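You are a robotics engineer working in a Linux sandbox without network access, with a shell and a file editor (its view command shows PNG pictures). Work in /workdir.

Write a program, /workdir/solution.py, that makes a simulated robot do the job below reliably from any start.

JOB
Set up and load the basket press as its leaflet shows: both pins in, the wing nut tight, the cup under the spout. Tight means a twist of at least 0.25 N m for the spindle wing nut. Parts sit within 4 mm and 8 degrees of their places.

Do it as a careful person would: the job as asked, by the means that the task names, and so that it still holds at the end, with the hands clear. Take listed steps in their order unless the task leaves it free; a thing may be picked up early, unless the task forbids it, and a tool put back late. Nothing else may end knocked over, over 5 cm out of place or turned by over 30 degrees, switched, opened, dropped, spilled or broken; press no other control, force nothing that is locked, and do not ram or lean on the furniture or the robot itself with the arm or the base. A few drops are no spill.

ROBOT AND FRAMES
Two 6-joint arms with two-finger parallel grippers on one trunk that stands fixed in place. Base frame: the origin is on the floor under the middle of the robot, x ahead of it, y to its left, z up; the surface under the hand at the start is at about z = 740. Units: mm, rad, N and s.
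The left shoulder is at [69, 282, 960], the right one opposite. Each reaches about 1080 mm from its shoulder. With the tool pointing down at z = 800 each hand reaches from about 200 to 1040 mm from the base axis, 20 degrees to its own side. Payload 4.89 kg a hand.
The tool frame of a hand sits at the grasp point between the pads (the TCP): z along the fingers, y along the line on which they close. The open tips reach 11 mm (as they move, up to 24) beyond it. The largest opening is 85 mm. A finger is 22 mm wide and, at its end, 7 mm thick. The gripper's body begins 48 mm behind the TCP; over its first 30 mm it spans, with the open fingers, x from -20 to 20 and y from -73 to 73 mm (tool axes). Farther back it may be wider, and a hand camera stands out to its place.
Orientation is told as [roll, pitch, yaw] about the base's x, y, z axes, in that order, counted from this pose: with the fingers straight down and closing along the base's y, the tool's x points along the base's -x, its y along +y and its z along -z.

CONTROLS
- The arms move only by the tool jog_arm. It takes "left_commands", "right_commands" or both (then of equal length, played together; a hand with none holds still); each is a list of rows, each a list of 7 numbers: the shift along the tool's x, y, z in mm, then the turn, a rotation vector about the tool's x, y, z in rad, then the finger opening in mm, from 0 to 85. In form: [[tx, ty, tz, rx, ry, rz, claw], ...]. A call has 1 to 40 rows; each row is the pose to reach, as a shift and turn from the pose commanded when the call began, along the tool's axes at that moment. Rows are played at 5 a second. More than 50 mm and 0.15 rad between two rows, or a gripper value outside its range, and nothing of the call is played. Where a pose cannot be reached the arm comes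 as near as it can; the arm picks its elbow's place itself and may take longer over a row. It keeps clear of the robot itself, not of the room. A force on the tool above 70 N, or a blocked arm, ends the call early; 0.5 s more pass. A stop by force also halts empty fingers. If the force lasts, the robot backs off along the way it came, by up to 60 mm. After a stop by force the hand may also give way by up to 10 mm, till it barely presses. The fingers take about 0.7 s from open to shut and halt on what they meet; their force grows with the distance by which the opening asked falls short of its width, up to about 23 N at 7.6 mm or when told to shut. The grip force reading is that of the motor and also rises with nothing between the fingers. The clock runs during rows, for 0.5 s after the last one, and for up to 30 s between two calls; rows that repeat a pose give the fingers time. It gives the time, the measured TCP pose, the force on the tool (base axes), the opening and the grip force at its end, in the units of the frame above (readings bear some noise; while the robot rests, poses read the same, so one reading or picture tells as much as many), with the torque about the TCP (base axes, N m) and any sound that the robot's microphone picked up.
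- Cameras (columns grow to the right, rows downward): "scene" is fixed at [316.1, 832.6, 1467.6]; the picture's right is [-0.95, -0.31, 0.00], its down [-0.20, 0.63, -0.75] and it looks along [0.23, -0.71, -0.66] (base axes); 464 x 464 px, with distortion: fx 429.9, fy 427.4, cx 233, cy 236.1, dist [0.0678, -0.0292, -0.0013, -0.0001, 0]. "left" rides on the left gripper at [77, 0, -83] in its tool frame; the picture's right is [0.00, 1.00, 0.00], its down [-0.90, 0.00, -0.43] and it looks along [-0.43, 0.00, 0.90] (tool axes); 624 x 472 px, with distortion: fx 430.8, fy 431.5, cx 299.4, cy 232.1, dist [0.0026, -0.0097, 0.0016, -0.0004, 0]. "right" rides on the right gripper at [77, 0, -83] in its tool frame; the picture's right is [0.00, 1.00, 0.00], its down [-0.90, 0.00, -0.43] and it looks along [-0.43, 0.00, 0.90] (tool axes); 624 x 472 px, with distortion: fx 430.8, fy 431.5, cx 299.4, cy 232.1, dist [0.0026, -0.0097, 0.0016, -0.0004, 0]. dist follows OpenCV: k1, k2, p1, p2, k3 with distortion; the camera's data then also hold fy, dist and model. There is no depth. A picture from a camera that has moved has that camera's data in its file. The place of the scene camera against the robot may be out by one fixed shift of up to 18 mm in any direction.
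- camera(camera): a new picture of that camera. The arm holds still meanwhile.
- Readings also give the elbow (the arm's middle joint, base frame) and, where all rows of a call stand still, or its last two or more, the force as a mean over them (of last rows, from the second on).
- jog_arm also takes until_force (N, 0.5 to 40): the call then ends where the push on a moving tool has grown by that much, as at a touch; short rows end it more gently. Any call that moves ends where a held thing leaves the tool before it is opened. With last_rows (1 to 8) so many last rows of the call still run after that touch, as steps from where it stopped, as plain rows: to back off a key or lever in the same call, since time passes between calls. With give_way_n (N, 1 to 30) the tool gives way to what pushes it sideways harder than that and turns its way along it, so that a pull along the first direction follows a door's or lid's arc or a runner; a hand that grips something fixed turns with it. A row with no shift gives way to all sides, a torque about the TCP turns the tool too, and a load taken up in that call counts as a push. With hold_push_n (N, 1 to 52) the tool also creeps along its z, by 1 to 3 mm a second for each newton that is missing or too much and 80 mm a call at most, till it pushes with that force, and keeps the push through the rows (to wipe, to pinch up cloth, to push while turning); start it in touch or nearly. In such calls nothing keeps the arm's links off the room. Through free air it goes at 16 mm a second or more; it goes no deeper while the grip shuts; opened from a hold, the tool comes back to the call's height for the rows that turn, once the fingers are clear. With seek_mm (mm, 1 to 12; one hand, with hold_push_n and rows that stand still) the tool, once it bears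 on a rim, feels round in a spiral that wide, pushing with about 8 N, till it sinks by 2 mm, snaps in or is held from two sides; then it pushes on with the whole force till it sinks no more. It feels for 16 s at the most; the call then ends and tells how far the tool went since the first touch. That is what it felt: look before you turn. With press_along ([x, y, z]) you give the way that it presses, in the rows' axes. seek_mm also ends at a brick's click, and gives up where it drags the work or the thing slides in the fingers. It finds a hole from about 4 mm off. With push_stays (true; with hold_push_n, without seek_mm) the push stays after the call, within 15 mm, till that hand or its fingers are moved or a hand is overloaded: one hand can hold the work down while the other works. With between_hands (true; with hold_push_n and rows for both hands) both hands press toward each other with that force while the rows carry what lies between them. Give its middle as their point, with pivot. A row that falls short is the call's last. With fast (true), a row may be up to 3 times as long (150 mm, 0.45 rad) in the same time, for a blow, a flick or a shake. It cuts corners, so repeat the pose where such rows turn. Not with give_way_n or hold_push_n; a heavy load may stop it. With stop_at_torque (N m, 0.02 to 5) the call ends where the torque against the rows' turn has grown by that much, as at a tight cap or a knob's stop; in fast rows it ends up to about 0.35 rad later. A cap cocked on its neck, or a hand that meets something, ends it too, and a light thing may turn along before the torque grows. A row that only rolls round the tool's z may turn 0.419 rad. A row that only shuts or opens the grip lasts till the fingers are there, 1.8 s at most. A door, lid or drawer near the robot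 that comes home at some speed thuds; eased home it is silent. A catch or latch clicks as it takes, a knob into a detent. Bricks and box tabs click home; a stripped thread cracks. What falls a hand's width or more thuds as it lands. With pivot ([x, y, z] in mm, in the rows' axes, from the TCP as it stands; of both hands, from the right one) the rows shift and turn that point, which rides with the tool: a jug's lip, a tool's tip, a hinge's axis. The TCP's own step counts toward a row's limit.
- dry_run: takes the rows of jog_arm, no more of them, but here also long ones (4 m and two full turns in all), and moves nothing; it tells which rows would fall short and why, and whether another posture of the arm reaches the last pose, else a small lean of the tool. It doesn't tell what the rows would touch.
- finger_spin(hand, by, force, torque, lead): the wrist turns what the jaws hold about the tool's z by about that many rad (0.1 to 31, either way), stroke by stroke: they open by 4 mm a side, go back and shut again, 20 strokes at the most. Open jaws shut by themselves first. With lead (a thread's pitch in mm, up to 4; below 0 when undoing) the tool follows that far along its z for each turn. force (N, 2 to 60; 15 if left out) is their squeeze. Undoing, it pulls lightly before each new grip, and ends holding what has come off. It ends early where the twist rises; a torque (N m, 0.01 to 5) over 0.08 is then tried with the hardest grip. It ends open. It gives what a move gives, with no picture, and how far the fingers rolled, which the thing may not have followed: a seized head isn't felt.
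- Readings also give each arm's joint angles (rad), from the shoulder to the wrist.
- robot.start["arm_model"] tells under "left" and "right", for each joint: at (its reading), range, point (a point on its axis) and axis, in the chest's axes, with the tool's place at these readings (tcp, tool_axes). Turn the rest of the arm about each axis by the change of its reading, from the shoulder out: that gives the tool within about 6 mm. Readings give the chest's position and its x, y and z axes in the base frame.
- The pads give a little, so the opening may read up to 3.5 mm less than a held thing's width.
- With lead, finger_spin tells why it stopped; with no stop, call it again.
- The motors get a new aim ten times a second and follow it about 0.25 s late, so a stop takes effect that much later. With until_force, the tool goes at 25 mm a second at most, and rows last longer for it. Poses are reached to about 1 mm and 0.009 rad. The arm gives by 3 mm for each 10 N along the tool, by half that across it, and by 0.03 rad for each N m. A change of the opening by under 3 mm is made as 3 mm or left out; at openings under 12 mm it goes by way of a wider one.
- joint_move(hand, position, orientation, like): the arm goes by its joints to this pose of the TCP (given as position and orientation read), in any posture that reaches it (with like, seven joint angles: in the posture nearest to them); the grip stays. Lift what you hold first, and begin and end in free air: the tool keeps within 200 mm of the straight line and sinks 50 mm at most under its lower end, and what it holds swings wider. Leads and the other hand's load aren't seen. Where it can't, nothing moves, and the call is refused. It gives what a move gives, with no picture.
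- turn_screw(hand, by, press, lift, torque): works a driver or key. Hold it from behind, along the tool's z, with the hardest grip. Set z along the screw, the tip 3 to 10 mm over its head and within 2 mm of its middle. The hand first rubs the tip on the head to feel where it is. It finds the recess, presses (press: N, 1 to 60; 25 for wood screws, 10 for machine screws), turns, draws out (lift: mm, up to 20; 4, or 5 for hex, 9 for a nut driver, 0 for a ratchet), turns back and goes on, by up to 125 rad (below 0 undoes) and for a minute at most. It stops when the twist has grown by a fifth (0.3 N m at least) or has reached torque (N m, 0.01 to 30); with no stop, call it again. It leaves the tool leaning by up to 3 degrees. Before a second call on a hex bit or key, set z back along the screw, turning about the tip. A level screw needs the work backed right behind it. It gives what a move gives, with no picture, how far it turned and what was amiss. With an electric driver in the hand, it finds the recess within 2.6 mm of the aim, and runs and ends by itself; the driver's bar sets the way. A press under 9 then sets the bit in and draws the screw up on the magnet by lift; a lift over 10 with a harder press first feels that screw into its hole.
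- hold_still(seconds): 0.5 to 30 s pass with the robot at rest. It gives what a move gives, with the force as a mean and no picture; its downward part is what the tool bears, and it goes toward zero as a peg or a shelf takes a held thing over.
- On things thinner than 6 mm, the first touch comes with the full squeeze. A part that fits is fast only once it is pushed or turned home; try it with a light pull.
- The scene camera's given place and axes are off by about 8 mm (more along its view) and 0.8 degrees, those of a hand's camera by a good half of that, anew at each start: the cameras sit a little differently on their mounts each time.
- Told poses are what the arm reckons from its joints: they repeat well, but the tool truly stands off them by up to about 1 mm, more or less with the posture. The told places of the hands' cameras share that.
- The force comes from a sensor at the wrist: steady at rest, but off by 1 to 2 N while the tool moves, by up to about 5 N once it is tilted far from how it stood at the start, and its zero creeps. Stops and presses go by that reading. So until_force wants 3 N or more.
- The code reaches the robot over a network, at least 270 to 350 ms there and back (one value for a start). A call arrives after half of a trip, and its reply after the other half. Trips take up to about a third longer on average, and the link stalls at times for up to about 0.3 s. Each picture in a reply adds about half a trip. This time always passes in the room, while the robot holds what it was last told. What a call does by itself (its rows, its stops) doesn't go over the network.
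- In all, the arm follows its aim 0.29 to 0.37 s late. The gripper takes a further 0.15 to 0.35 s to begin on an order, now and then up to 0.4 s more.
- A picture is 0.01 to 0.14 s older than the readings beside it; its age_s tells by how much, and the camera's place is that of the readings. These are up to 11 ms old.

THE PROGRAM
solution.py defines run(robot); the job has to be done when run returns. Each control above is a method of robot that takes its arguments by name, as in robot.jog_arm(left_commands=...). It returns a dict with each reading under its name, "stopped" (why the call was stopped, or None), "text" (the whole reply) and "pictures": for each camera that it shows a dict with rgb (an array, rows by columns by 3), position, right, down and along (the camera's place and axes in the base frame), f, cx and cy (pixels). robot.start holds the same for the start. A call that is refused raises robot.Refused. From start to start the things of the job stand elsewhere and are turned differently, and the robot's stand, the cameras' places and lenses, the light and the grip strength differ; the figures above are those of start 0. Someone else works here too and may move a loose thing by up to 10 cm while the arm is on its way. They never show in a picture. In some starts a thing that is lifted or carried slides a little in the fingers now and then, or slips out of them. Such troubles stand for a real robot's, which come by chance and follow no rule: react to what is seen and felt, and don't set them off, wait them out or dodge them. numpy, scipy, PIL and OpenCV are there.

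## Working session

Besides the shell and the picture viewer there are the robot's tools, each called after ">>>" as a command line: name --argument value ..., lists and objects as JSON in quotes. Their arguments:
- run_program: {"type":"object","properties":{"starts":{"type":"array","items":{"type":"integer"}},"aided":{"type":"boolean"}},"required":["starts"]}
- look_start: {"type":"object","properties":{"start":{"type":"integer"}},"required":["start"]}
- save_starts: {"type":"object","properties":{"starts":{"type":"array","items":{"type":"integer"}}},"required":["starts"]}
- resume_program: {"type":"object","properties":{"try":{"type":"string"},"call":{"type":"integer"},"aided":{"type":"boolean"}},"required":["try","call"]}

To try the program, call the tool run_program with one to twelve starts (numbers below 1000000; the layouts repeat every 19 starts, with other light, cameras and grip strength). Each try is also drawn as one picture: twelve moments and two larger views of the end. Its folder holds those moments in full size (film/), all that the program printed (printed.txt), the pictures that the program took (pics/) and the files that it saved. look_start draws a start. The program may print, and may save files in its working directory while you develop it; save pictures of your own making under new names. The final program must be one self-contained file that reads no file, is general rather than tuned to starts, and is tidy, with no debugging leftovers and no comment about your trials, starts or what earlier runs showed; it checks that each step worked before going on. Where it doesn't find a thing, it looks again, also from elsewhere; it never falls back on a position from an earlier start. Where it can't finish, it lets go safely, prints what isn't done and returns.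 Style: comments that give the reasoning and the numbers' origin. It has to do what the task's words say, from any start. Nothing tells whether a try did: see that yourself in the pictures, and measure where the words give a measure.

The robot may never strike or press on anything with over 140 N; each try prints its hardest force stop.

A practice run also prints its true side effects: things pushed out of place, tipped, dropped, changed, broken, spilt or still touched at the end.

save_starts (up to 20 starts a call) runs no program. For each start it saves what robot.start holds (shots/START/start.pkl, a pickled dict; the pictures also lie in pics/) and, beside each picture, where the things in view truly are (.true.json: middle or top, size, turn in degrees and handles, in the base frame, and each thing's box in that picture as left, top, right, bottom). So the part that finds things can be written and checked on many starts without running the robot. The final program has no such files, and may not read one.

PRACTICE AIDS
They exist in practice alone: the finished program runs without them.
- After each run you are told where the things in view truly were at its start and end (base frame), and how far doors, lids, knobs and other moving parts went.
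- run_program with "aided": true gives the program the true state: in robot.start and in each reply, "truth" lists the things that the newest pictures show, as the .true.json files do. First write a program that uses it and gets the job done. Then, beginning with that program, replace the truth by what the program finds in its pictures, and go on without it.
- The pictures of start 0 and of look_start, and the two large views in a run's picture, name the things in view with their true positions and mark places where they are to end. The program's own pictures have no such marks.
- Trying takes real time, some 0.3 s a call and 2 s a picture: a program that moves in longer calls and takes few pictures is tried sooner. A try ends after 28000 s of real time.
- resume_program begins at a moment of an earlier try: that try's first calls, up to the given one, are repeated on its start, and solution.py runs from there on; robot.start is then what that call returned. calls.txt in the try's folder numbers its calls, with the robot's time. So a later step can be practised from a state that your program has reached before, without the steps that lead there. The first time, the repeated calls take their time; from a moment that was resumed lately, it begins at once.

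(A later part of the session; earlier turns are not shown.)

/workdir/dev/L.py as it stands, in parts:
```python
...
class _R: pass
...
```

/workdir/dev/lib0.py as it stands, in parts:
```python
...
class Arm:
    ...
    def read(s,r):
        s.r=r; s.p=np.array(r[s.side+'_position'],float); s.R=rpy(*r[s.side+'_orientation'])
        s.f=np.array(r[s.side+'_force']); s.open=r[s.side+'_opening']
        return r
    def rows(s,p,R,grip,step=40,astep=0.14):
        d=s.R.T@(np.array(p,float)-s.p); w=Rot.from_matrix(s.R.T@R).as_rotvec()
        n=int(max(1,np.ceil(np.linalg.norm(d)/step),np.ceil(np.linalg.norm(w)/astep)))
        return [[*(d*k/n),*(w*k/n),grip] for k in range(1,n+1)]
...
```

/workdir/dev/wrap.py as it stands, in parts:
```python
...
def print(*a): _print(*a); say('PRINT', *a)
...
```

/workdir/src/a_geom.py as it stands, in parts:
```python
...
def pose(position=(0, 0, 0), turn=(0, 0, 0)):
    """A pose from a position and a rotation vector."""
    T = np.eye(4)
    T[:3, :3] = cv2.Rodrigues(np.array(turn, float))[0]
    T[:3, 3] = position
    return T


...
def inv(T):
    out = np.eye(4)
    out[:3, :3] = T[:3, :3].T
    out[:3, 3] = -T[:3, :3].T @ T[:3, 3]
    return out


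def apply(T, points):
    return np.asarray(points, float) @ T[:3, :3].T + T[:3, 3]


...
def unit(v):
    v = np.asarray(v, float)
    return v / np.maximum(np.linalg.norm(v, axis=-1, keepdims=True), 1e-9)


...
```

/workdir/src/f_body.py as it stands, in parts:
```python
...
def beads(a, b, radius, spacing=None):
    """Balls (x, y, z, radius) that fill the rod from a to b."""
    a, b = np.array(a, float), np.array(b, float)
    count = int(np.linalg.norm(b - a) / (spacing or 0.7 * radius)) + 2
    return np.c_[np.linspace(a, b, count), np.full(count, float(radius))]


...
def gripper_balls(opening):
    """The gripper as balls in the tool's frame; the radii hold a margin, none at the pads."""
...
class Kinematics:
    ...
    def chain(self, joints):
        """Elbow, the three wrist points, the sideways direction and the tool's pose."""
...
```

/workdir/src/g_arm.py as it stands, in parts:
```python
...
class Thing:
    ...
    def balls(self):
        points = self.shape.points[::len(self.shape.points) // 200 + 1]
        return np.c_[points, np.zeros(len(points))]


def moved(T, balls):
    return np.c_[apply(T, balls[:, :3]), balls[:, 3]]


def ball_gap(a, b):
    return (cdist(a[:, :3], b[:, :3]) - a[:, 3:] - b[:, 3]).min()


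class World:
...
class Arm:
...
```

```bash
cd /workdir; sed -n '123,200p' runs/016_start47/trace.txt | grep -v " fit " | cut -c1-260; cat > dev/calls.py <<'E'
import pickle,sys,numpy as np
np.set_printoptions(precision=2,suppress=True,linewidth=200)
s,L=pickle.load(open(f'/workdir/runs/{sys.argv[1]}/log.pkl','rb'))
for i in range(int(sys.argv[2]),int(sys.argv[3])+1):
    n,k,r=L[i-1]
    if n=='camera': print(i,n,k); continue
    side='left' if 'left_commands' in k else 'right'; rows=np.array(k[side+'_commands'])
    print(i,side,len(rows),'last',rows[-1],'->',r[side+'_position'],r[side+'_orientation'],'q',r[side+'_joint angles'],'F',r[side+'_force'],r[side+'_opening'],r['stopped'],r['clock'])
    if len(sys.argv)>4: print(rows)
E
python dev/calls.py 016_start51 125 132
```

```text
[140 396s] measure black-hooped half [ 0.71 1.7 -0.37] [-0.01 0.11 -0.15] err 1.9mm 0.2deg ERR [ 0. 1.2 -1. ] TRUE [662.0, 111.0, 842.0] yaw -90.0 tilt 0 (0.3s)
[140 396s] measure silver-hooped half [-1.06 -1.27 -0.26] [-0.05 -0.08 0.25] err 1.6mm 0.3deg ERR [ 0.2 0.6 -0.8] TRUE [610.0, 111.0, 842.0] yaw 90.0 tilt 0 (0.3s)
[143 403s] see_hold [635.65 33.4 896.86] slide [-0.45 1.18 -0.64] [-0.34 -1.34 -0.26] ERR [-0.4 -0.6 -0.1] TRUE [636.0, 34.0, 897.0] yaw 96.0 tilt 1 (0.1s)
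[143 403s] measure black-hooped half [ 0.82 1.9 -0.36] [ 0.02 0.06 -0.12] err 2.1mm 0.1deg ERR [ 0.1 1.4 -1. ] TRUE [662.0, 111.0, 842.0] yaw -90.0 tilt 0 (0.3s)
[143 403s] measure silver-hooped half [-1.12 -1.38 -0.3 ] [-0.05 -0.06 0.24] err 1.7mm 0.3deg ERR [ 0.3 0.7 -0.8] TRUE [610.0, 111.0, 842.0] yaw 90.0 tilt 0 (0.3s)
[145 413s] jog_arm left 33 {'until_force': 7} [616.9 22.4 883.5] F [-2.1 -2. 0.2] T [ 0.08 -0.28 0.2 ] op 13.6 33.6 stopped in row 33 (left hand): the force on the tool changed by as muc
[145 413s] thread_pin True left 1.3 force [-2.1 -2. 0.2] (0.0s)
[145 413s] seat first pin True (0.0s)
[148 420s] jog_arm left 6 {} [669.8 -38.9 897.3] F [ 140.7 -121.7 -172.7] T [ 4.45 -16.5 15.18] op 82.0 0.0 stopped in row 5 (left hand): the arm was blocked (arm near the robot'
[149 422s] jog_arm left 8 {} [745.1 7.9 891.9] F [ 41. 4.8 -22.4] T [ 0.28 -3.18 0.4 ] op 74.0 0.1 stopped in row 5 (left hand): the force on the tool passed its limit a
[150 425s] jog_arm left 19 {} [708.3 3.4 803.6] F [ 39.2 16. -26.9] T [-4.52 -6.98 -1.3 ] op 78.0 0.1 stopped in row 1 (left hand): the arm was blocked (hand on something o
[151 428s] jog_arm left 17 {} [729.8 10.3 800.3] F [ 4.8 -6. 1.9] T [-0.1 -0.29 0.56] op 84.4 0.2 stopped in row 1 (left hand): the arm was blocked (hand on something o
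[153 434s] measure first pin [-0. -0.33 -0.04] [ 0.03 0.02 30. ] err 0.3mm 0.0deg ERR [ 1.2 0.2 -0.8] TRUE [634.0, 33.0, 860.0] yaw 89.0 tilt 0 (0.2s)
[153 434s] sits first pin True (0.2s)
[154 436s] ===== 3 second pin real 847s
[154 436s] PRINT Stopped: no grasp brings the second pin to its place
[155 444s] PRINT Not done: second pin, back mash bag, front mash bag, back board, front board, first block, second block, thrust plate, wing nut, cup
[155 444s] end, real 856s cpu 85s
125 left 32 last [-38.81  -0.04  13.21  -0.    -0.    -0.     0.  ] -> [666.5, 21.4, 881.9] [0.007, 1.245, -2.61] q [0.693, 0.948, 0.0, 1.578, 3.321, 2.665, -2.423] F [-0.6, 1.7, 1.9] 13.6 stopped in row 32 (left hand): the force on the tool changed by as much as was asked; the commanded pose now lies on the row's line, as far along as the tool got 380.6
126 left 2 last [ 0.  0.  0.  0.  0.  0. 21.] -> [666.8, 22.6, 882.5] [0.007, 1.245, -2.611] q [0.691, 0.948, 0.0, 1.578, 3.325, 2.663, -2.426] F [-0.4, 0.7, 1.2] 20.8 None 382.8
127 left 6 last [ 88.43   0.35 -29.83   0.     0.     0.    21.  ] -> [667.2, 22.5, 975.6] [0.005, 1.242, -2.611] q [0.691, 0.778, 0.0, 1.592, 3.168, 2.663, -2.426] F [-0.3, 1.2, 1.0] 20.8 None 385.1
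128 left 6 last [-89.35   0.3  -75.85  -0.     0.    -0.    85.  ] -> [644.4, 4.9, 956.1] [-0.033, 1.222, -2.663] q [0.73, 0.782, 0.0, 1.618, 3.122, 2.667, -2.365] F [20.5, -1.5, 19.6] 84.0 stopped in row 4 (left hand): the arm was blocked (arm near the robot's body); the commanded pose is now the measured one 386.7
129 left 6 last [-18.89  -3.03 -41.6    0.01  -0.28  -0.01  85.  ] -> [686.4, 4.7, 989.8] [0.257, 1.087, -2.235] q [0.688, 0.726, 0.0, 1.457, 2.662, 2.611, -1.983] F [8.2, -0.5, -13.0] 83.2 stopped in row 1 (left hand): the force on the tool passed its limit at 281 N (the readings are from after the stop); the commanded pose is now the measured one 387.7
130 left 32 last [ 24.58 -13.83  68.22   2.22   0.1   -1.94  85.  ] -> [849.0, -49.3, 836.1] [1.405, 0.389, -0.81] q [0.649, 1.719, 0.002, 0.051, 2.33, 2.958, -0.962] F [-0.9, -0.2, 1.8] 84.8 None 393.1
131 left 21 last [209.08  71.86 -41.13   0.72  -1.48   1.19  85.  ] -> [850.4, -51.6, 830.8] [1.384, 0.424, -0.834] q [0.651, 1.698, 0.002, 0.094, 2.344, 2.941, -0.991] F [-0.7, -0.1, 2.0] 84.8 stopped in row 3 (left hand): the arm was blocked (forearm on something outside); the commanded pose is now the measured one 394.6
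132 left 17 last [252.91  45.58 -68.83   1.31  -0.59  -0.18  85.  ] -> [854.5, -55.5, 838.3] [1.356, 0.423, -0.857] q [0.649, 1.682, 0.002, 0.089, 2.313, 2.913, -0.983] F [-1.0, -1.5, 2.7] 84.8 stopped in row 3 (left hand): the arm was blocked; the commanded pose is now the measured one 396.2
```

```bash
cd /workdir; python dev/calls.py 016_start47 147 149; cat > /tmp/a.py <<'E'
exec(open('/workdir/dev/L.py').read())
s,L=pickle.load(open('/workdir/runs/016_start51/log.pkl','rb')); r=_R(); r.start=s; a=Arm(r,'left',World(740.)); K=a.kinematics
print({k:v for k,v in vars(K).items()})
print(s['arm_model']['left'])
for q in ([0.73, 0.782, 1.618, 3.122, 2.667, -2.365],[0.691, 0.778, 1.592, 3.168, 2.663, -2.426]):
    q=np.array(q); e,f,s2,t,inw,T=K.chain(q); w,l=K.balls(q)
    for op in (21,85):
        h=moved(T,gripper_balls(op)); b=h[h[:,3]>8]
        loc=np.array([inv(pose(f))@np.r_[p[:3],1] for p in b])[:,:3]
        d=np.linalg.norm(b[:,:3]-f,axis=1)-b[:,3]; k=d.argmin()
        print(op,'gap links',ball_gap(b,l),'wrist1',ball_gap(b,beads(f-15*inw,s2,50)),'first->ball',d[k],apply(inv(T),b[k,:3]), 'along inward',(b[k,:3]-f)@inw)
    c=apply(T,(-17,-66,-94)); print('contact rel first: inward',(c-f)@inw,'along forearm',(c-f)@unit(f-e),'link',(c-f)@unit(t-s2))
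E
python /tmp/a.py
```

```text
147 left 6 last [ 82.88  -0.52 -40.07   0.     0.     0.    21.  ] -> [617.6, 23.3, 975.2] [-0.016, 1.112, -2.63] q [0.724, 0.627, 0.0, 1.723, 2.911, 2.59, -2.217] F [-1.3, -2.4, -1.8] 20.8 None 417.1
148 left 6 last [-83.52   1.03 -65.29  -0.     0.01  -0.    85.  ] -> [669.8, -38.9, 897.3] [0.662, 1.279, -1.666] q [0.778, 0.981, 0.0, 1.267, 2.246, 2.913, -1.391] F [140.7, -121.7, -172.7] 82.0 stopped in row 5 (left hand): the arm was blocked (arm near the robot's body); the commanded pose is now the measured one 419.8
149 left 8 last [ 62.45 -86.38 -73.23  -0.21  -0.42   0.29  85.  ] -> [745.1, 7.9, 891.9] [1.26, 1.115, -0.944] q [0.675, 1.089, 0.0, 1.094, 2.098, 3.007, -1.051] F [41.0, 4.8, -22.4] 74.0 stopped in row 5 (left hand): the force on the tool passed its limit at 428 N (the readings are from after the stop); the commanded pose is now the measured one 422.2
{'base': array([ 60.08, 420.09, 960.1 ]), 'outward': 1, 'limits': array([[-2.97,  2.97],
       [-1.66,  1.95],
       [ 0.03,  2.86],
       [-1.15,  4.76],
       [-2.97,  2.97],
       [-3.05,  3.05]]), 'shoulder_in': np.float64(138.04376393826416), 'wrist_in': np.float64(127.02755860615441), 'forearm': np.float64(392.0124948296878), 'elbow_in': np.float64(6.980540163884206), 'upper_arm': np.float64(425.0057906207471), 'wrist_link': np.float64(100.0271840030872), 'tool_length': np.float64(242.04326012388273)}
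{'at': [0.05952, 0.00524, 0.0, 1.48056, 1.48632, 1.57027, 0.05952], 'range': [[-2.96706, 2.96706], [-1.65806, 1.95477], [0.0, 0.0], [0.03491, 2.86234], [-1.15192, 4.76475], [-2.96706, 2.96706], [-3.05433, 3.05433]], 'point': [[60.0, 420.0, 0.0], [51.8, 282.2, 0.0], [51.8, 282.2, 0.0], [61.8, 412.9, 425.0], [451.7, 389.6, 458.3], [444.1, 262.8, 458.3], [544.0, 256.8, 358.3]], 'axis': [[0.0, 0.0, -1.0], [0.0595, 0.9982, 0.0], [0.0, 0.0, 0.0], [0.0595, 0.9982, 0.0], [-0.0595, -0.9982, 0.0], [0.9982, -0.0595, 0.0005], [-0.0005, 0.0005, 1.0]], 'slides': [False, False, False, False, False, False, False], 'tcp': [544.1, 256.8, 216.3], 'tool_axes': [[-1.0, 0.0, -0.0005], [0.0, 1.0, -0.0005], [0.0005, -0.0005, -1.0]]}
21 gap links 19.721717593563326 wrist1 8.25168725485399 first->ball 71.72171759356333 [   0.    0. -125.] along inward 22.920043304476874
85 gap links 5.202616257319065 wrist1 2.030675406856325 first->ball 57.202616257319065 [ -7. -66. -88.] along inward -29.262370594877485
contact rel first: inward -20.72276575898259 along forearm 37.18378688198449 link 41.64468787439863
21 gap links 19.957237450161287 wrist1 8.273117284332173 first->ball 71.95723745016129 [   0.   -0. -125.] along inward 23.13481951078762
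85 gap links 6.7874040965988485 wrist1 3.4405037578911077 first->ball 58.78740409659885 [ -7. -66. -88.] along inward -30.532291475922143
contact rel first: inward -22.18504995393173 along forearm 32.69354424618134 link 43.896929098085344
```

```bash
cd /workdir; grep -A32 "===== 5" runs/016_start49/trace.txt | grep -v " fit " | cut -c1-230; grep "measure back mash" runs/016_*/trace.txt | cut -c10-200; grep -c . runs/016_start41/trace.txt
```

```text
[152 407s] ===== 5 front mash bag real 821s
[152 407s] choose front mash bag: at [485. 116. 766.] left w46 cost 0.47 lean 12 G [ 24.5 -27.09 54.72] [-120.95 -120.95 -12.71] direct True (1.4s)
[154 412s] see_again [484.76 115.47 766.02] ERR [-1.2 -0.5 0. ] TRUE [486.0, 116.0, 766.0] yaw -82.0 tilt 0 (0.0s)
[159 422s] see_hold [484.02 115.52 854.89] slide [-0.18 -0.22 0.87] [-0.23 -0.24 0.15] ERR [-1. -0.5 -1.1] TRUE [485.0, 116.0, 856.0] yaw -82.0 tilt 0 (0.1s)
[159 422s] take opening 46.7 squeeze 41.7 force [-0.3 0. -2.5] (0.2s)
[161 429s] see_hold [707.61 57.98 981.56] slide [-0.29 0.27 0.75] [-0.31 -0.48 0.07] ERR [-0.4 -1. 0.6] TRUE [708.0, 59.0, 981.0] yaw 90.0 tilt 0 (0.1s)
[164 435s] see_hold [708.23 58.35 909.22] slide [-0.49 0.46 0.58] [-0.23 -0.56 -0.23] ERR [-0.8 -1.6 0.2] TRUE [709.0, 60.0, 909.0] yaw 90.0 tilt 0 (0.1s)
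[166 439s] jog_arm left 13 {'until_force': 5} [710.1 85.4 912.4] F [-0.1 -0.3 -1.8] T [0.11 0. 0. ] op 46.7 42.0 stopped in row 11 (left hand): the force on the tool changed by as muc
[166 439s] seat front mash bag False (0.0s)
[169 443s] see_hold [708.66 59.24 979.84] slide [-0.17 0.36 0.81] [-0.22 -0.68 -0.29] ERR [-1.3 -1.8 -0.2] TRUE [710.0, 61.0, 980.0] yaw 90.0 tilt 0 (0.1s)
[172 449s] see_hold [708.14 59.26 909.82] slide [-0.21 0.66 0.71] [-0.25 -1.08 -0.41] ERR [-0.9 -1.7 -0.2] TRUE [709.0, 61.0, 910.0] yaw 90.0 tilt 1 (0.1s)
[174 454s] jog_arm left 13 {'until_force': 5} [710.7 87.1 911.1] F [ 0.6 0.3 -0.9] T [0.05 0.02 0.01] op 46.7 41.7 stopped in row 12 (left hand): the force on the tool changed by as muc
[174 454s] seat front mash bag False (0.0s)
[177 457s] see_hold [707.96 58.44 979.96] slide [-0.2 0.55 0.73] [-0.14 -1.01 -0.59] ERR [-1. -1.6 -0. ] TRUE [709.0, 60.0, 980.0] yaw 90.0 tilt 1 (0.1s)
start38/trace.txt:[165 461s] measure back mash bag [1.35 2.07 0.1 ] [-0.03 0.03 -2.71] err 1.6mm 2.7deg ERR [-0.3 -0.2 -0.3] TRUE [662.0, 61.0, 832.0] yaw -93.0 tilt 0 (0.2s)
start41/trace.txt:[151 422s] measure back mash bag [-0.87 -1.48 1.54] [ 0.42 -0.55 -2.7 ] err 3.6mm 2.8deg ERR [-0.3 0. 1.3] TRUE [659.0, 107.0, 832.0] yaw -93.0 tilt 0 (0.2s)
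start41/trace.txt:[155 432s] measure back mash bag [-0.79 -1.55 1.72] [ 0.39 -0.54 -2.73] err 3.7mm 2.8deg ERR [-0.2 -0.1 1.5] TRUE [659.0, 107.0, 832.0] yaw -93.0 tilt 0 (0.4s)
start42/trace.txt:[210 584s] measure back mash bag [-1.49 -0.11 0.03] [ 0.01 -0.04 0.3 ] err 1.5mm 0.3deg ERR [-0.2 -0.1 -0.4] TRUE [659.0, 10.0, 832.0] yaw -91.0 tilt 0 (0.2s)
start45/trace.txt:[208 606s] measure back mash bag [-1.88 -0.14 0.15] [-0. -0.06 0.05] err 1.9mm 0.1deg ERR [ 1.3 0.3 -0.2] TRUE [658.0, 60.0, 832.0] yaw -90.0 tilt 0 (0.2s)
start46/trace.txt:[190 514s] measure back mash bag [-0.78 1.24 0.13] [-0.02 -0.02 -1.19] err 1.1mm 1.2deg ERR [-0. -0.7 -0.3] TRUE [660.0, 111.0, 832.0] yaw -91.0 tilt 0 (0.2s)
start48/trace.txt:[264 752s] measure back mash bag [-0.73 1.33 0.1 ] [-0.03 -0.03 -2.26] err 0.8mm 2.3deg ERR [-1.6 -1. -0.1] TRUE [710.0, 11.0, 832.0] yaw -92.0 tilt 0 (0.2s)
start49/trace.txt:[151 405s] measure back mash bag [-1.46 0.95 2.54] [ 0.2 0.29 -2.89] err 2.8mm 2.9deg ERR [-1. -0.8 1.9] TRUE [759.0, 59.0, 832.0] yaw -93.0 tilt 0 (0.2s)
start53/trace.txt:[166 473s] measure back mash bag [-0.56 -1.69 0.06] [ 0.03 -0.01 -0.17] err 1.9mm 0.2deg ERR [ 0.3 0.6 -0.3] TRUE [660.0, 8.0, 832.0] yaw -91.0 tilt 0 (0.2s)
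start54/trace.txt:[161 441s] measure back mash bag [-1.58 0.24 0.05] [-0. -0.06 -0.42] err 1.6mm 0.4deg ERR [ 0.3 -0.7 -0.3] TRUE [708.0, 60.0, 832.0] yaw -92.0 tilt 0 (0.2s)
582
```

```bash
cd /workdir; for s in 38 41 42 45 46 48 49 53 54; do echo "== $s"; sed -n '/===== 2/,/===== 4/p' runs/016_start$s/trace.txt | grep -E "choose|thread_pin|PRINT|=====" | sed -E 's/\([0-9.]+s\)//; s/G \[[^]]*\] \[[^]]*\]//' | cut -c1-120; done
```

```text
== 38
[88 259s] ===== 2 first pin real 572s
[88 259s] choose first pin: at [ 798. -198. 747.] right w14 cost 0.05 lean 10  direct True 
[105 310s] thread_pin True left 3.1 force [3.5 0.7 3.3] 
[110 318s] ===== 3 second pin real 667s
[110 318s] choose second pin: at [ 496. -271. 747.] left w14 cost 0.00 lean 0  direct False 
[126 366s] choose second pin: at [ 290. -100. 747.] left w14 cost 0.05 lean 10  direct True 
[142 411s] thread_pin True left 4.8 force [-1.1 1.8 4.3] 
[147 420s] ===== 4 back mash bag real 826s
== 41
[89 263s] ===== 2 first pin real 561s
[89 263s] choose first pin: at [ 835. -266. 747.] right w14 cost 0.18 lean 20  direct True 
[106 312s] thread_pin True left -0.4 force [0.7 4.2 2.1] 
[111 320s] ===== 3 second pin real 649s
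[111 320s] choose second pin: at [ 536. -111. 747.] left w14 cost 0.33 lean 27  direct True 
[128 373s] thread_pin True left 1.0 force [ 1.3 -0.7 5.6] 
[133 381s] ===== 4 back mash bag real 745s
== 42
[101 298s] ===== 2 first pin real 640s
[101 298s] choose first pin: at [ 499. -277. 747.] right w14 cost 0.18 lean 20  direct True 
[118 345s] thread_pin True left 0.8 force [-0.3 1.5 -1.4] 
[123 353s] ===== 3 second pin real 726s
[123 353s] choose second pin: at [ 671. -194. 747.] right w14 cost 0.53 lean 34  direct True 
[139 397s] thread_pin False left -1.0 force [-1.2 1.7 6.8] 
[147 418s] thread_pin False left -0.8 force [-1. 0.9 6.1] 
[155 438s] thread_pin False left -1.1 force [-1.2 1.1 4.6] 
[157 442s] PRINT second pin: the second pin does not go into its place
[171 493s] choose second pin: at [410. 220. 747.] left w14 cost 0.05 lean 10  direct True 
[187 534s] thread_pin True left 1.0 force [ 3.5 -4.4 -2.5] 
[192 543s] ===== 4 back mash bag real 1038s
== 45
[89 262s] ===== 2 first pin real 564s
[89 262s] choose first pin: at [ 561. -141. 747.] left w14 cost 0.53 lean 34  direct True 
[106 318s] thread_pin False left -0.3 force [-1.5 1.7 5.8] 
[114 340s] thread_pin True left -0.2 force [-1. 1.9 1.3] 
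[119 348s] ===== 3 second pin real 714s
[119 348s] choose second pin: at [ 704. -344. 747.] right w14 cost 0.18 lean 20  direct True 
[137 408s] thread_pin False left 0.3 force [ 0.5 -0.3 5. ] 
[145 429s] thread_pin False left 0.4 force [ 0.2 -0.1 5.7] 
[153 450s] thread_pin False left 0.3 force [ 0.6 -0.2 5.8] 
[155 454s] PRINT second pin: the second pin does not go into its place
[169 507s] choose second pin: at [ 490. -140. 747.] left w14 cost 0.33 lean 27  direct True 
[185 554s] thread_pin True left 0.7 force [-1.2 0.5 -3.2] 
[190 562s] ===== 4 back mash bag real 1094s
== 46
[113 320s] ===== 2 first pin real 673s
[113 320s] choose first pin: at [ 757. -293. 747.] right w14 cost 0.00 lean 0  direct False 
[129 363s] choose first pin: at [530. -60. 747.] left w14 cost 0.33 lean 27  direct True 
[146 414s] thread_pin True left 1.3 force [2.9 2.2 3.8] 
[151 422s] ===== 3 second pin real 840s
[151 422s] choose second pin: at [712. -60. 747.] left w14 cost 0.00 lean 0  direct True 
[167 465s] thread_pin True left 1.7 force [-3.1 -2.7 0.6] 
[172 474s] ===== 4 back mash bag real 931s
== 48
[90 267s] ===== 2 first pin real 589s
[90 267s] choose first pin: at [ 726. -156. 747.] right w14 cost 0.18 lean 20  direct True 
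[108 324s] thread_pin True left 0.0 force [1.4 3.3 1.6] 
[113 332s] ===== 3 second pin real 701s
[113 332s] choose second pin: at [ 692. -257. 747.] right w14 cost 0.33 lean 27  direct True 
[130 380s] thread_pin False left -0.3 force [-2.4 2.2 4.1] 
[138 402s] thread_pin False left -0.7 force [-2.6 1.7 4. ] 
[146 423s] thread_pin False left -0.8 force [-2.1 1.8 3.9] 
[148 427s] PRINT second pin: the second pin does not go into its place
[161 479s] choose second pin: at [450. -60. 747.] left w14 cost 0.33 lean 27  direct True 
[171 504s] PRINT second pin: the pin slipped out of the fingers
[178 526s] choose second pin: at [476. -60. 747.] left w14 cost 0.33 lean 27  direct True 
[195 582s] thread_pin False left -2.6 force [ 3.7 -6.6 1.8] 
[203 603s] thread_pin False left -2.3 force [ 3.4 -6.4 3.7] 
[211 624s] thread_pin False left -2.6 force [ 1.7 -7.4 2. ] 
[213 628s] PRINT second pin: the second pin does not go into its place
[225 662s] choose second pin: at [450. -60. 747.] left w14 cost 0.18 lean 20  direct True 
[241 705s] thread_pin True left 4.3 force [ 1. -5.5 -0.3] 
[246 713s] ===== 4 back mash bag real 1348s
== 49
[89 248s] ===== 2 first pin real 566s
[89 248s] choose first pin: at [ 588. -209. 747.] right w14 cost 0.18 lean 20  direct True 
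[106 297s] thread_pin True left 3.7 force [ 2.7 -1. 3.2] 
[111 305s] ===== 3 second pin real 658s
[111 305s] choose second pin: at [ 630. -128. 747.] left w14 cost 0.00 lean 0  direct True 
[128 356s] thread_pin True left 1.4 force [ 2.8 -1.8 -1.2] 
[133 363s] ===== 4 back mash bag real 751s
== 53
[88 267s] ===== 2 first pin real 599s
[88 267s] choose first pin: at [ 614. -145. 747.] right w14 cost 0.33 lean 27  direct True 
[105 320s] thread_pin True left -0.3 force [-1.4 1.3 1.3] 
[110 328s] ===== 3 second pin real 701s
[110 328s] choose second pin: at [ 709. -143. 747.] right w14 cost 0.33 lean 27  direct True 
[119 351s] PRINT second pin: the pin cannot be set down as it is held
[126 374s] choose second pin: at [ 370. -100. 747.] left w14 cost 0.18 lean 20  direct True 
[143 424s] thread_pin True left 4.2 force [ 2.5 -0.8 -2. ] 
[148 433s] ===== 4 back mash bag real 874s
== 54
[89 260s] ===== 2 first pin real 569s
[89 260s] choose first pin: at [ 475. -153. 747.] left w14 cost 0.33 lean 27  direct True 
[93 269s] PRINT first pin: the pin is not where it had been
[100 293s] choose first pin: at [495. -85. 747.] right w14 cost 0.18 lean 20  direct True 
[116 338s] thread_pin True left 0.2 force [ 1.4 -0.2 0. ] 
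[121 346s] ===== 3 second pin real 703s
[121 346s] choose second pin: at [ 544. -120. 747.] left w14 cost 0.18 lean 20  direct True 
[138 395s] thread_pin True left 3.5 force [0.6 1. 3.1] 
[143 404s] ===== 4 back mash bag real 795s
```

```bash
cd /workdir; cat > dev/slips.py <<'E'
import pickle,sys,glob,re,numpy as np
np.set_printoptions(precision=0,suppress=True,linewidth=200)
for d in sorted(glob.glob(f'/workdir/runs/{sys.argv[1]}*')):
    try: tr=open(d+'/trace.txt').read().splitlines()
    except: continue
    s=None
    for l in tr:
        if 'slipped' in l:
            if s is None: s,L=pickle.load(open(d+'/log.pkl','rb'))
            i=int(l[1:].split()[0]); n,k,r=L[i-1]; side='left' if 'left_commands' in k else 'right'
            j=i
            while not (L[j-1][0]=='jog_arm' and len(L[j-1][1].get(side+'_commands',()))==2): j-=1
            prev=[x for x in L[:i-1] if x[0]!='camera'][-1][2]
            key=l.split(': the ')[1].split(' slipped')[0].replace('-hooped half','-hooped')
            T=[(t['centre'],t['yaw'],t['tilt']) for x in L[i:i+12] for t in x[2].get('truth') or [] if key in t['name'] and 'pin block' not in t['name']]
            p=np.array(r[side+'_position']); T=sorted(T,key=lambda t:np.linalg.norm(np.array(t[0][:2])-p[:2]))[:1]
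            print(d[-11:],key,'calls after grip',i-j,'dt %.1f'%(r['clock']-L[j-1][2]['clock']),'rows',len(k[side+'_commands']),'from',np.array(prev[side+'_position']),'at',p,(r['stopped'] or '')[:60],'->',T, [x for x in r.get('text','').splitlines() if 'ound' in x or 'eard' in x])
E
python dev/slips.py 016; grep -h "see_hold" runs/016*/trace.txt | sed -E 's/.*slide \[([^]]*)\] \[([^]]*)\].*/\1 \2/' | awk '{m=0; for(i=1;i<=3;i++) if(($i>m)||(-$i>m)) m=($i>0?$i:-$i); a=0; for(i=4;i<=6;i++) if(($i>a)||(-$i>a)) a=($i>0?$i:-$i); if(m>2.5||a>4) print}' | head -50; grep -c "\] take" runs/016*/trace.txt
```

```text
016_start38 press block calls after grip 3 dt 5.8 rows 15 from [364.  51. 855.] at [502.  32. 962.] stopped in row 8 (left hand): the held thing left the tool;  -> [([431.0, 40.0, 753.0], 148.0, 180)] ['heard: thud']
016_start42 black-hooped calls after grip 1 dt 2.5 rows 8 from [710. 366. 822.] at [710. 366. 912.] stopped in row 8 (left hand): the held thing left the tool;  -> [([754.0, 344.0, 776.0], 57.0, 0)] []
016_start42 mash bag calls after grip 3 dt 5.0 rows 4 from [410. 234. 884.] at [409. 233. 875.]  -> [([412.0, 261.0, 766.0], -88.0, 0)] []
016_start42 press block calls after grip 3 dt 5.3 rows 16 from [400.  33. 855.] at [482.  18. 951.] stopped in row 6 (left hand): the held thing left the tool;  -> [([460.0, 21.0, 751.0], 58.0, 90)] ['heard: thud']
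016_start46 half-moon board calls after grip 1 dt 2.1 rows 8 from [321. -99. 765.] at [ 321. -100.  820.] stopped in row 6 (left hand): the held thing left the tool;  -> [([323.0, -74.0, 747.0], 83.0, 0)] []
016_start48 pin calls after grip 3 dt 5.3 rows 34 from [450. -36. 858.] at [494. -28. 874.] stopped in row 6 (left hand): the held thing left the tool;  -> [([478.0, -59.0, 747.0], -162.0, 90)] ['heard: thud']
016_start53 half-moon board calls after grip 1 dt 1.8 rows 8 from [ 651. -344.  768.] at [ 649. -344.  801.] stopped in row 5 (right hand): the held thing left the tool; -> [([605.0, -340.0, 747.0], 160.0, 0)] []
-1.02 0.06 4.64 -0.67 1.22 -0. 
 3.18 -0.13 1.16  0.23 -6.21 1.13
-3.27 0.84 4.51  0.87 -2.39 1.12
-4.65 -0.05 7.67  1.08 -3.04 -1.16
-4.94 -0.35 7.3   0.4 -3.85 -1.04
-0.5 0.44 0.38 -0.43 1.55 -4.26
0.17 0.17 0.64 -0.37 0.41 -4.11
0.02 0.12 0.49 -0.34 0.22 -4.11
-0.65 0.23 2.86  1.63 -3.59 -0.73
-0.71 0.65 2.82  1.75 -3.6 -0.85
2.06 1.15 0.35 -0.19 -4.71 -0.43
2.02 1.18 0.26 -0.2 -5.06 -0.41
2.29 1.16 0.37 -0.21 -5.53 -0.42
2.23 1.3 0.3  -0.26 -5.67 -0.51
 1.9 -0.25 0.06  0.06 -5.7 -0.51
-2.92 0.05 1.89 -0.6 -2.36 -0.02
-2.81 0.55 1.94 -0.72 -2.51 0.04
-2.79 -0.1 1.96 -0.53 -2.53 0.29
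-2.84 0.2 1.97 -0.65 -2.31 0.07
-2.84 0.25 1.91 -0.6 -2.56 0.53
-3.2 0.26 1.72 -0.65 -2.3 0.34
-1.17 -0.27 4.98 -0.08 -3.97 0.28
-3.41 -0.01 2.65 -1.55 -4.06 -0.58
-3.82 -0.09 2.42 -1.43 -3.67 0.23
-4.44 0.15 2.27 -1.44 -2.34 0.4 
-4.53 0.3 2.23 -1.43 -2.25 0.69
-3.87 0.51 2.74 -1.5 -2.35 0.44
-4.23 0.03 2.42 -1.32 -2.48 0.8 
-3.57 0.19 3.15 -1.31 -1.84 0.97
0. 0.6 2.21 -0.13 -8.5 -0.01
-0.13 0.68 4.21  0.12 -5.05 0.63
-1.51 0.75 3.09  0.52 -6.05 -0.7 
-1.65 0.83 3.09  0.59 -5.58 -0.19
-1.6 0.91 3.08  0.59 -5.8 -0.1 
-1.47 0.67 3.05  0.68 -6.45 0.07
-1.89 0.52 2.99  0.72 -5.16 0.05
-1.79 0.85 3.11  0.67 -5. 0.2 
-1.35 0.95 4.94  0.49 -3.44 0.09
-1.16 0.73 1.7  -0.07 -4.41 0.9 
-1.73 0.57 1.29 -0.03 -4.18 0.95
-2.54 0.62 0.76 -0.07 -3.63 0.8 
-2.32 0.84 0.82 -0.18 -4.12 0.32
-1.11 0.39 3.26 -0.42 -4.17 0.05
1.45 0.42 0.79  0.42 -7.34 -0.76
0.49 0.77 0.46  0.36 -5.25 -0.3 
runs/016_start38/trace.txt:14
runs/016_start41/trace.txt:14
runs/016_start42/trace.txt:12
runs/016_start45/trace.txt:13
runs/016_start46/trace.txt:14
runs/016_start47/trace.txt:4
runs/016_start48/trace.txt:15
runs/016_start49/trace.txt:15
runs/016_start51/trace.txt:11
runs/016_start53/trace.txt:13
runs/016_start54/trace.txt:13
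```

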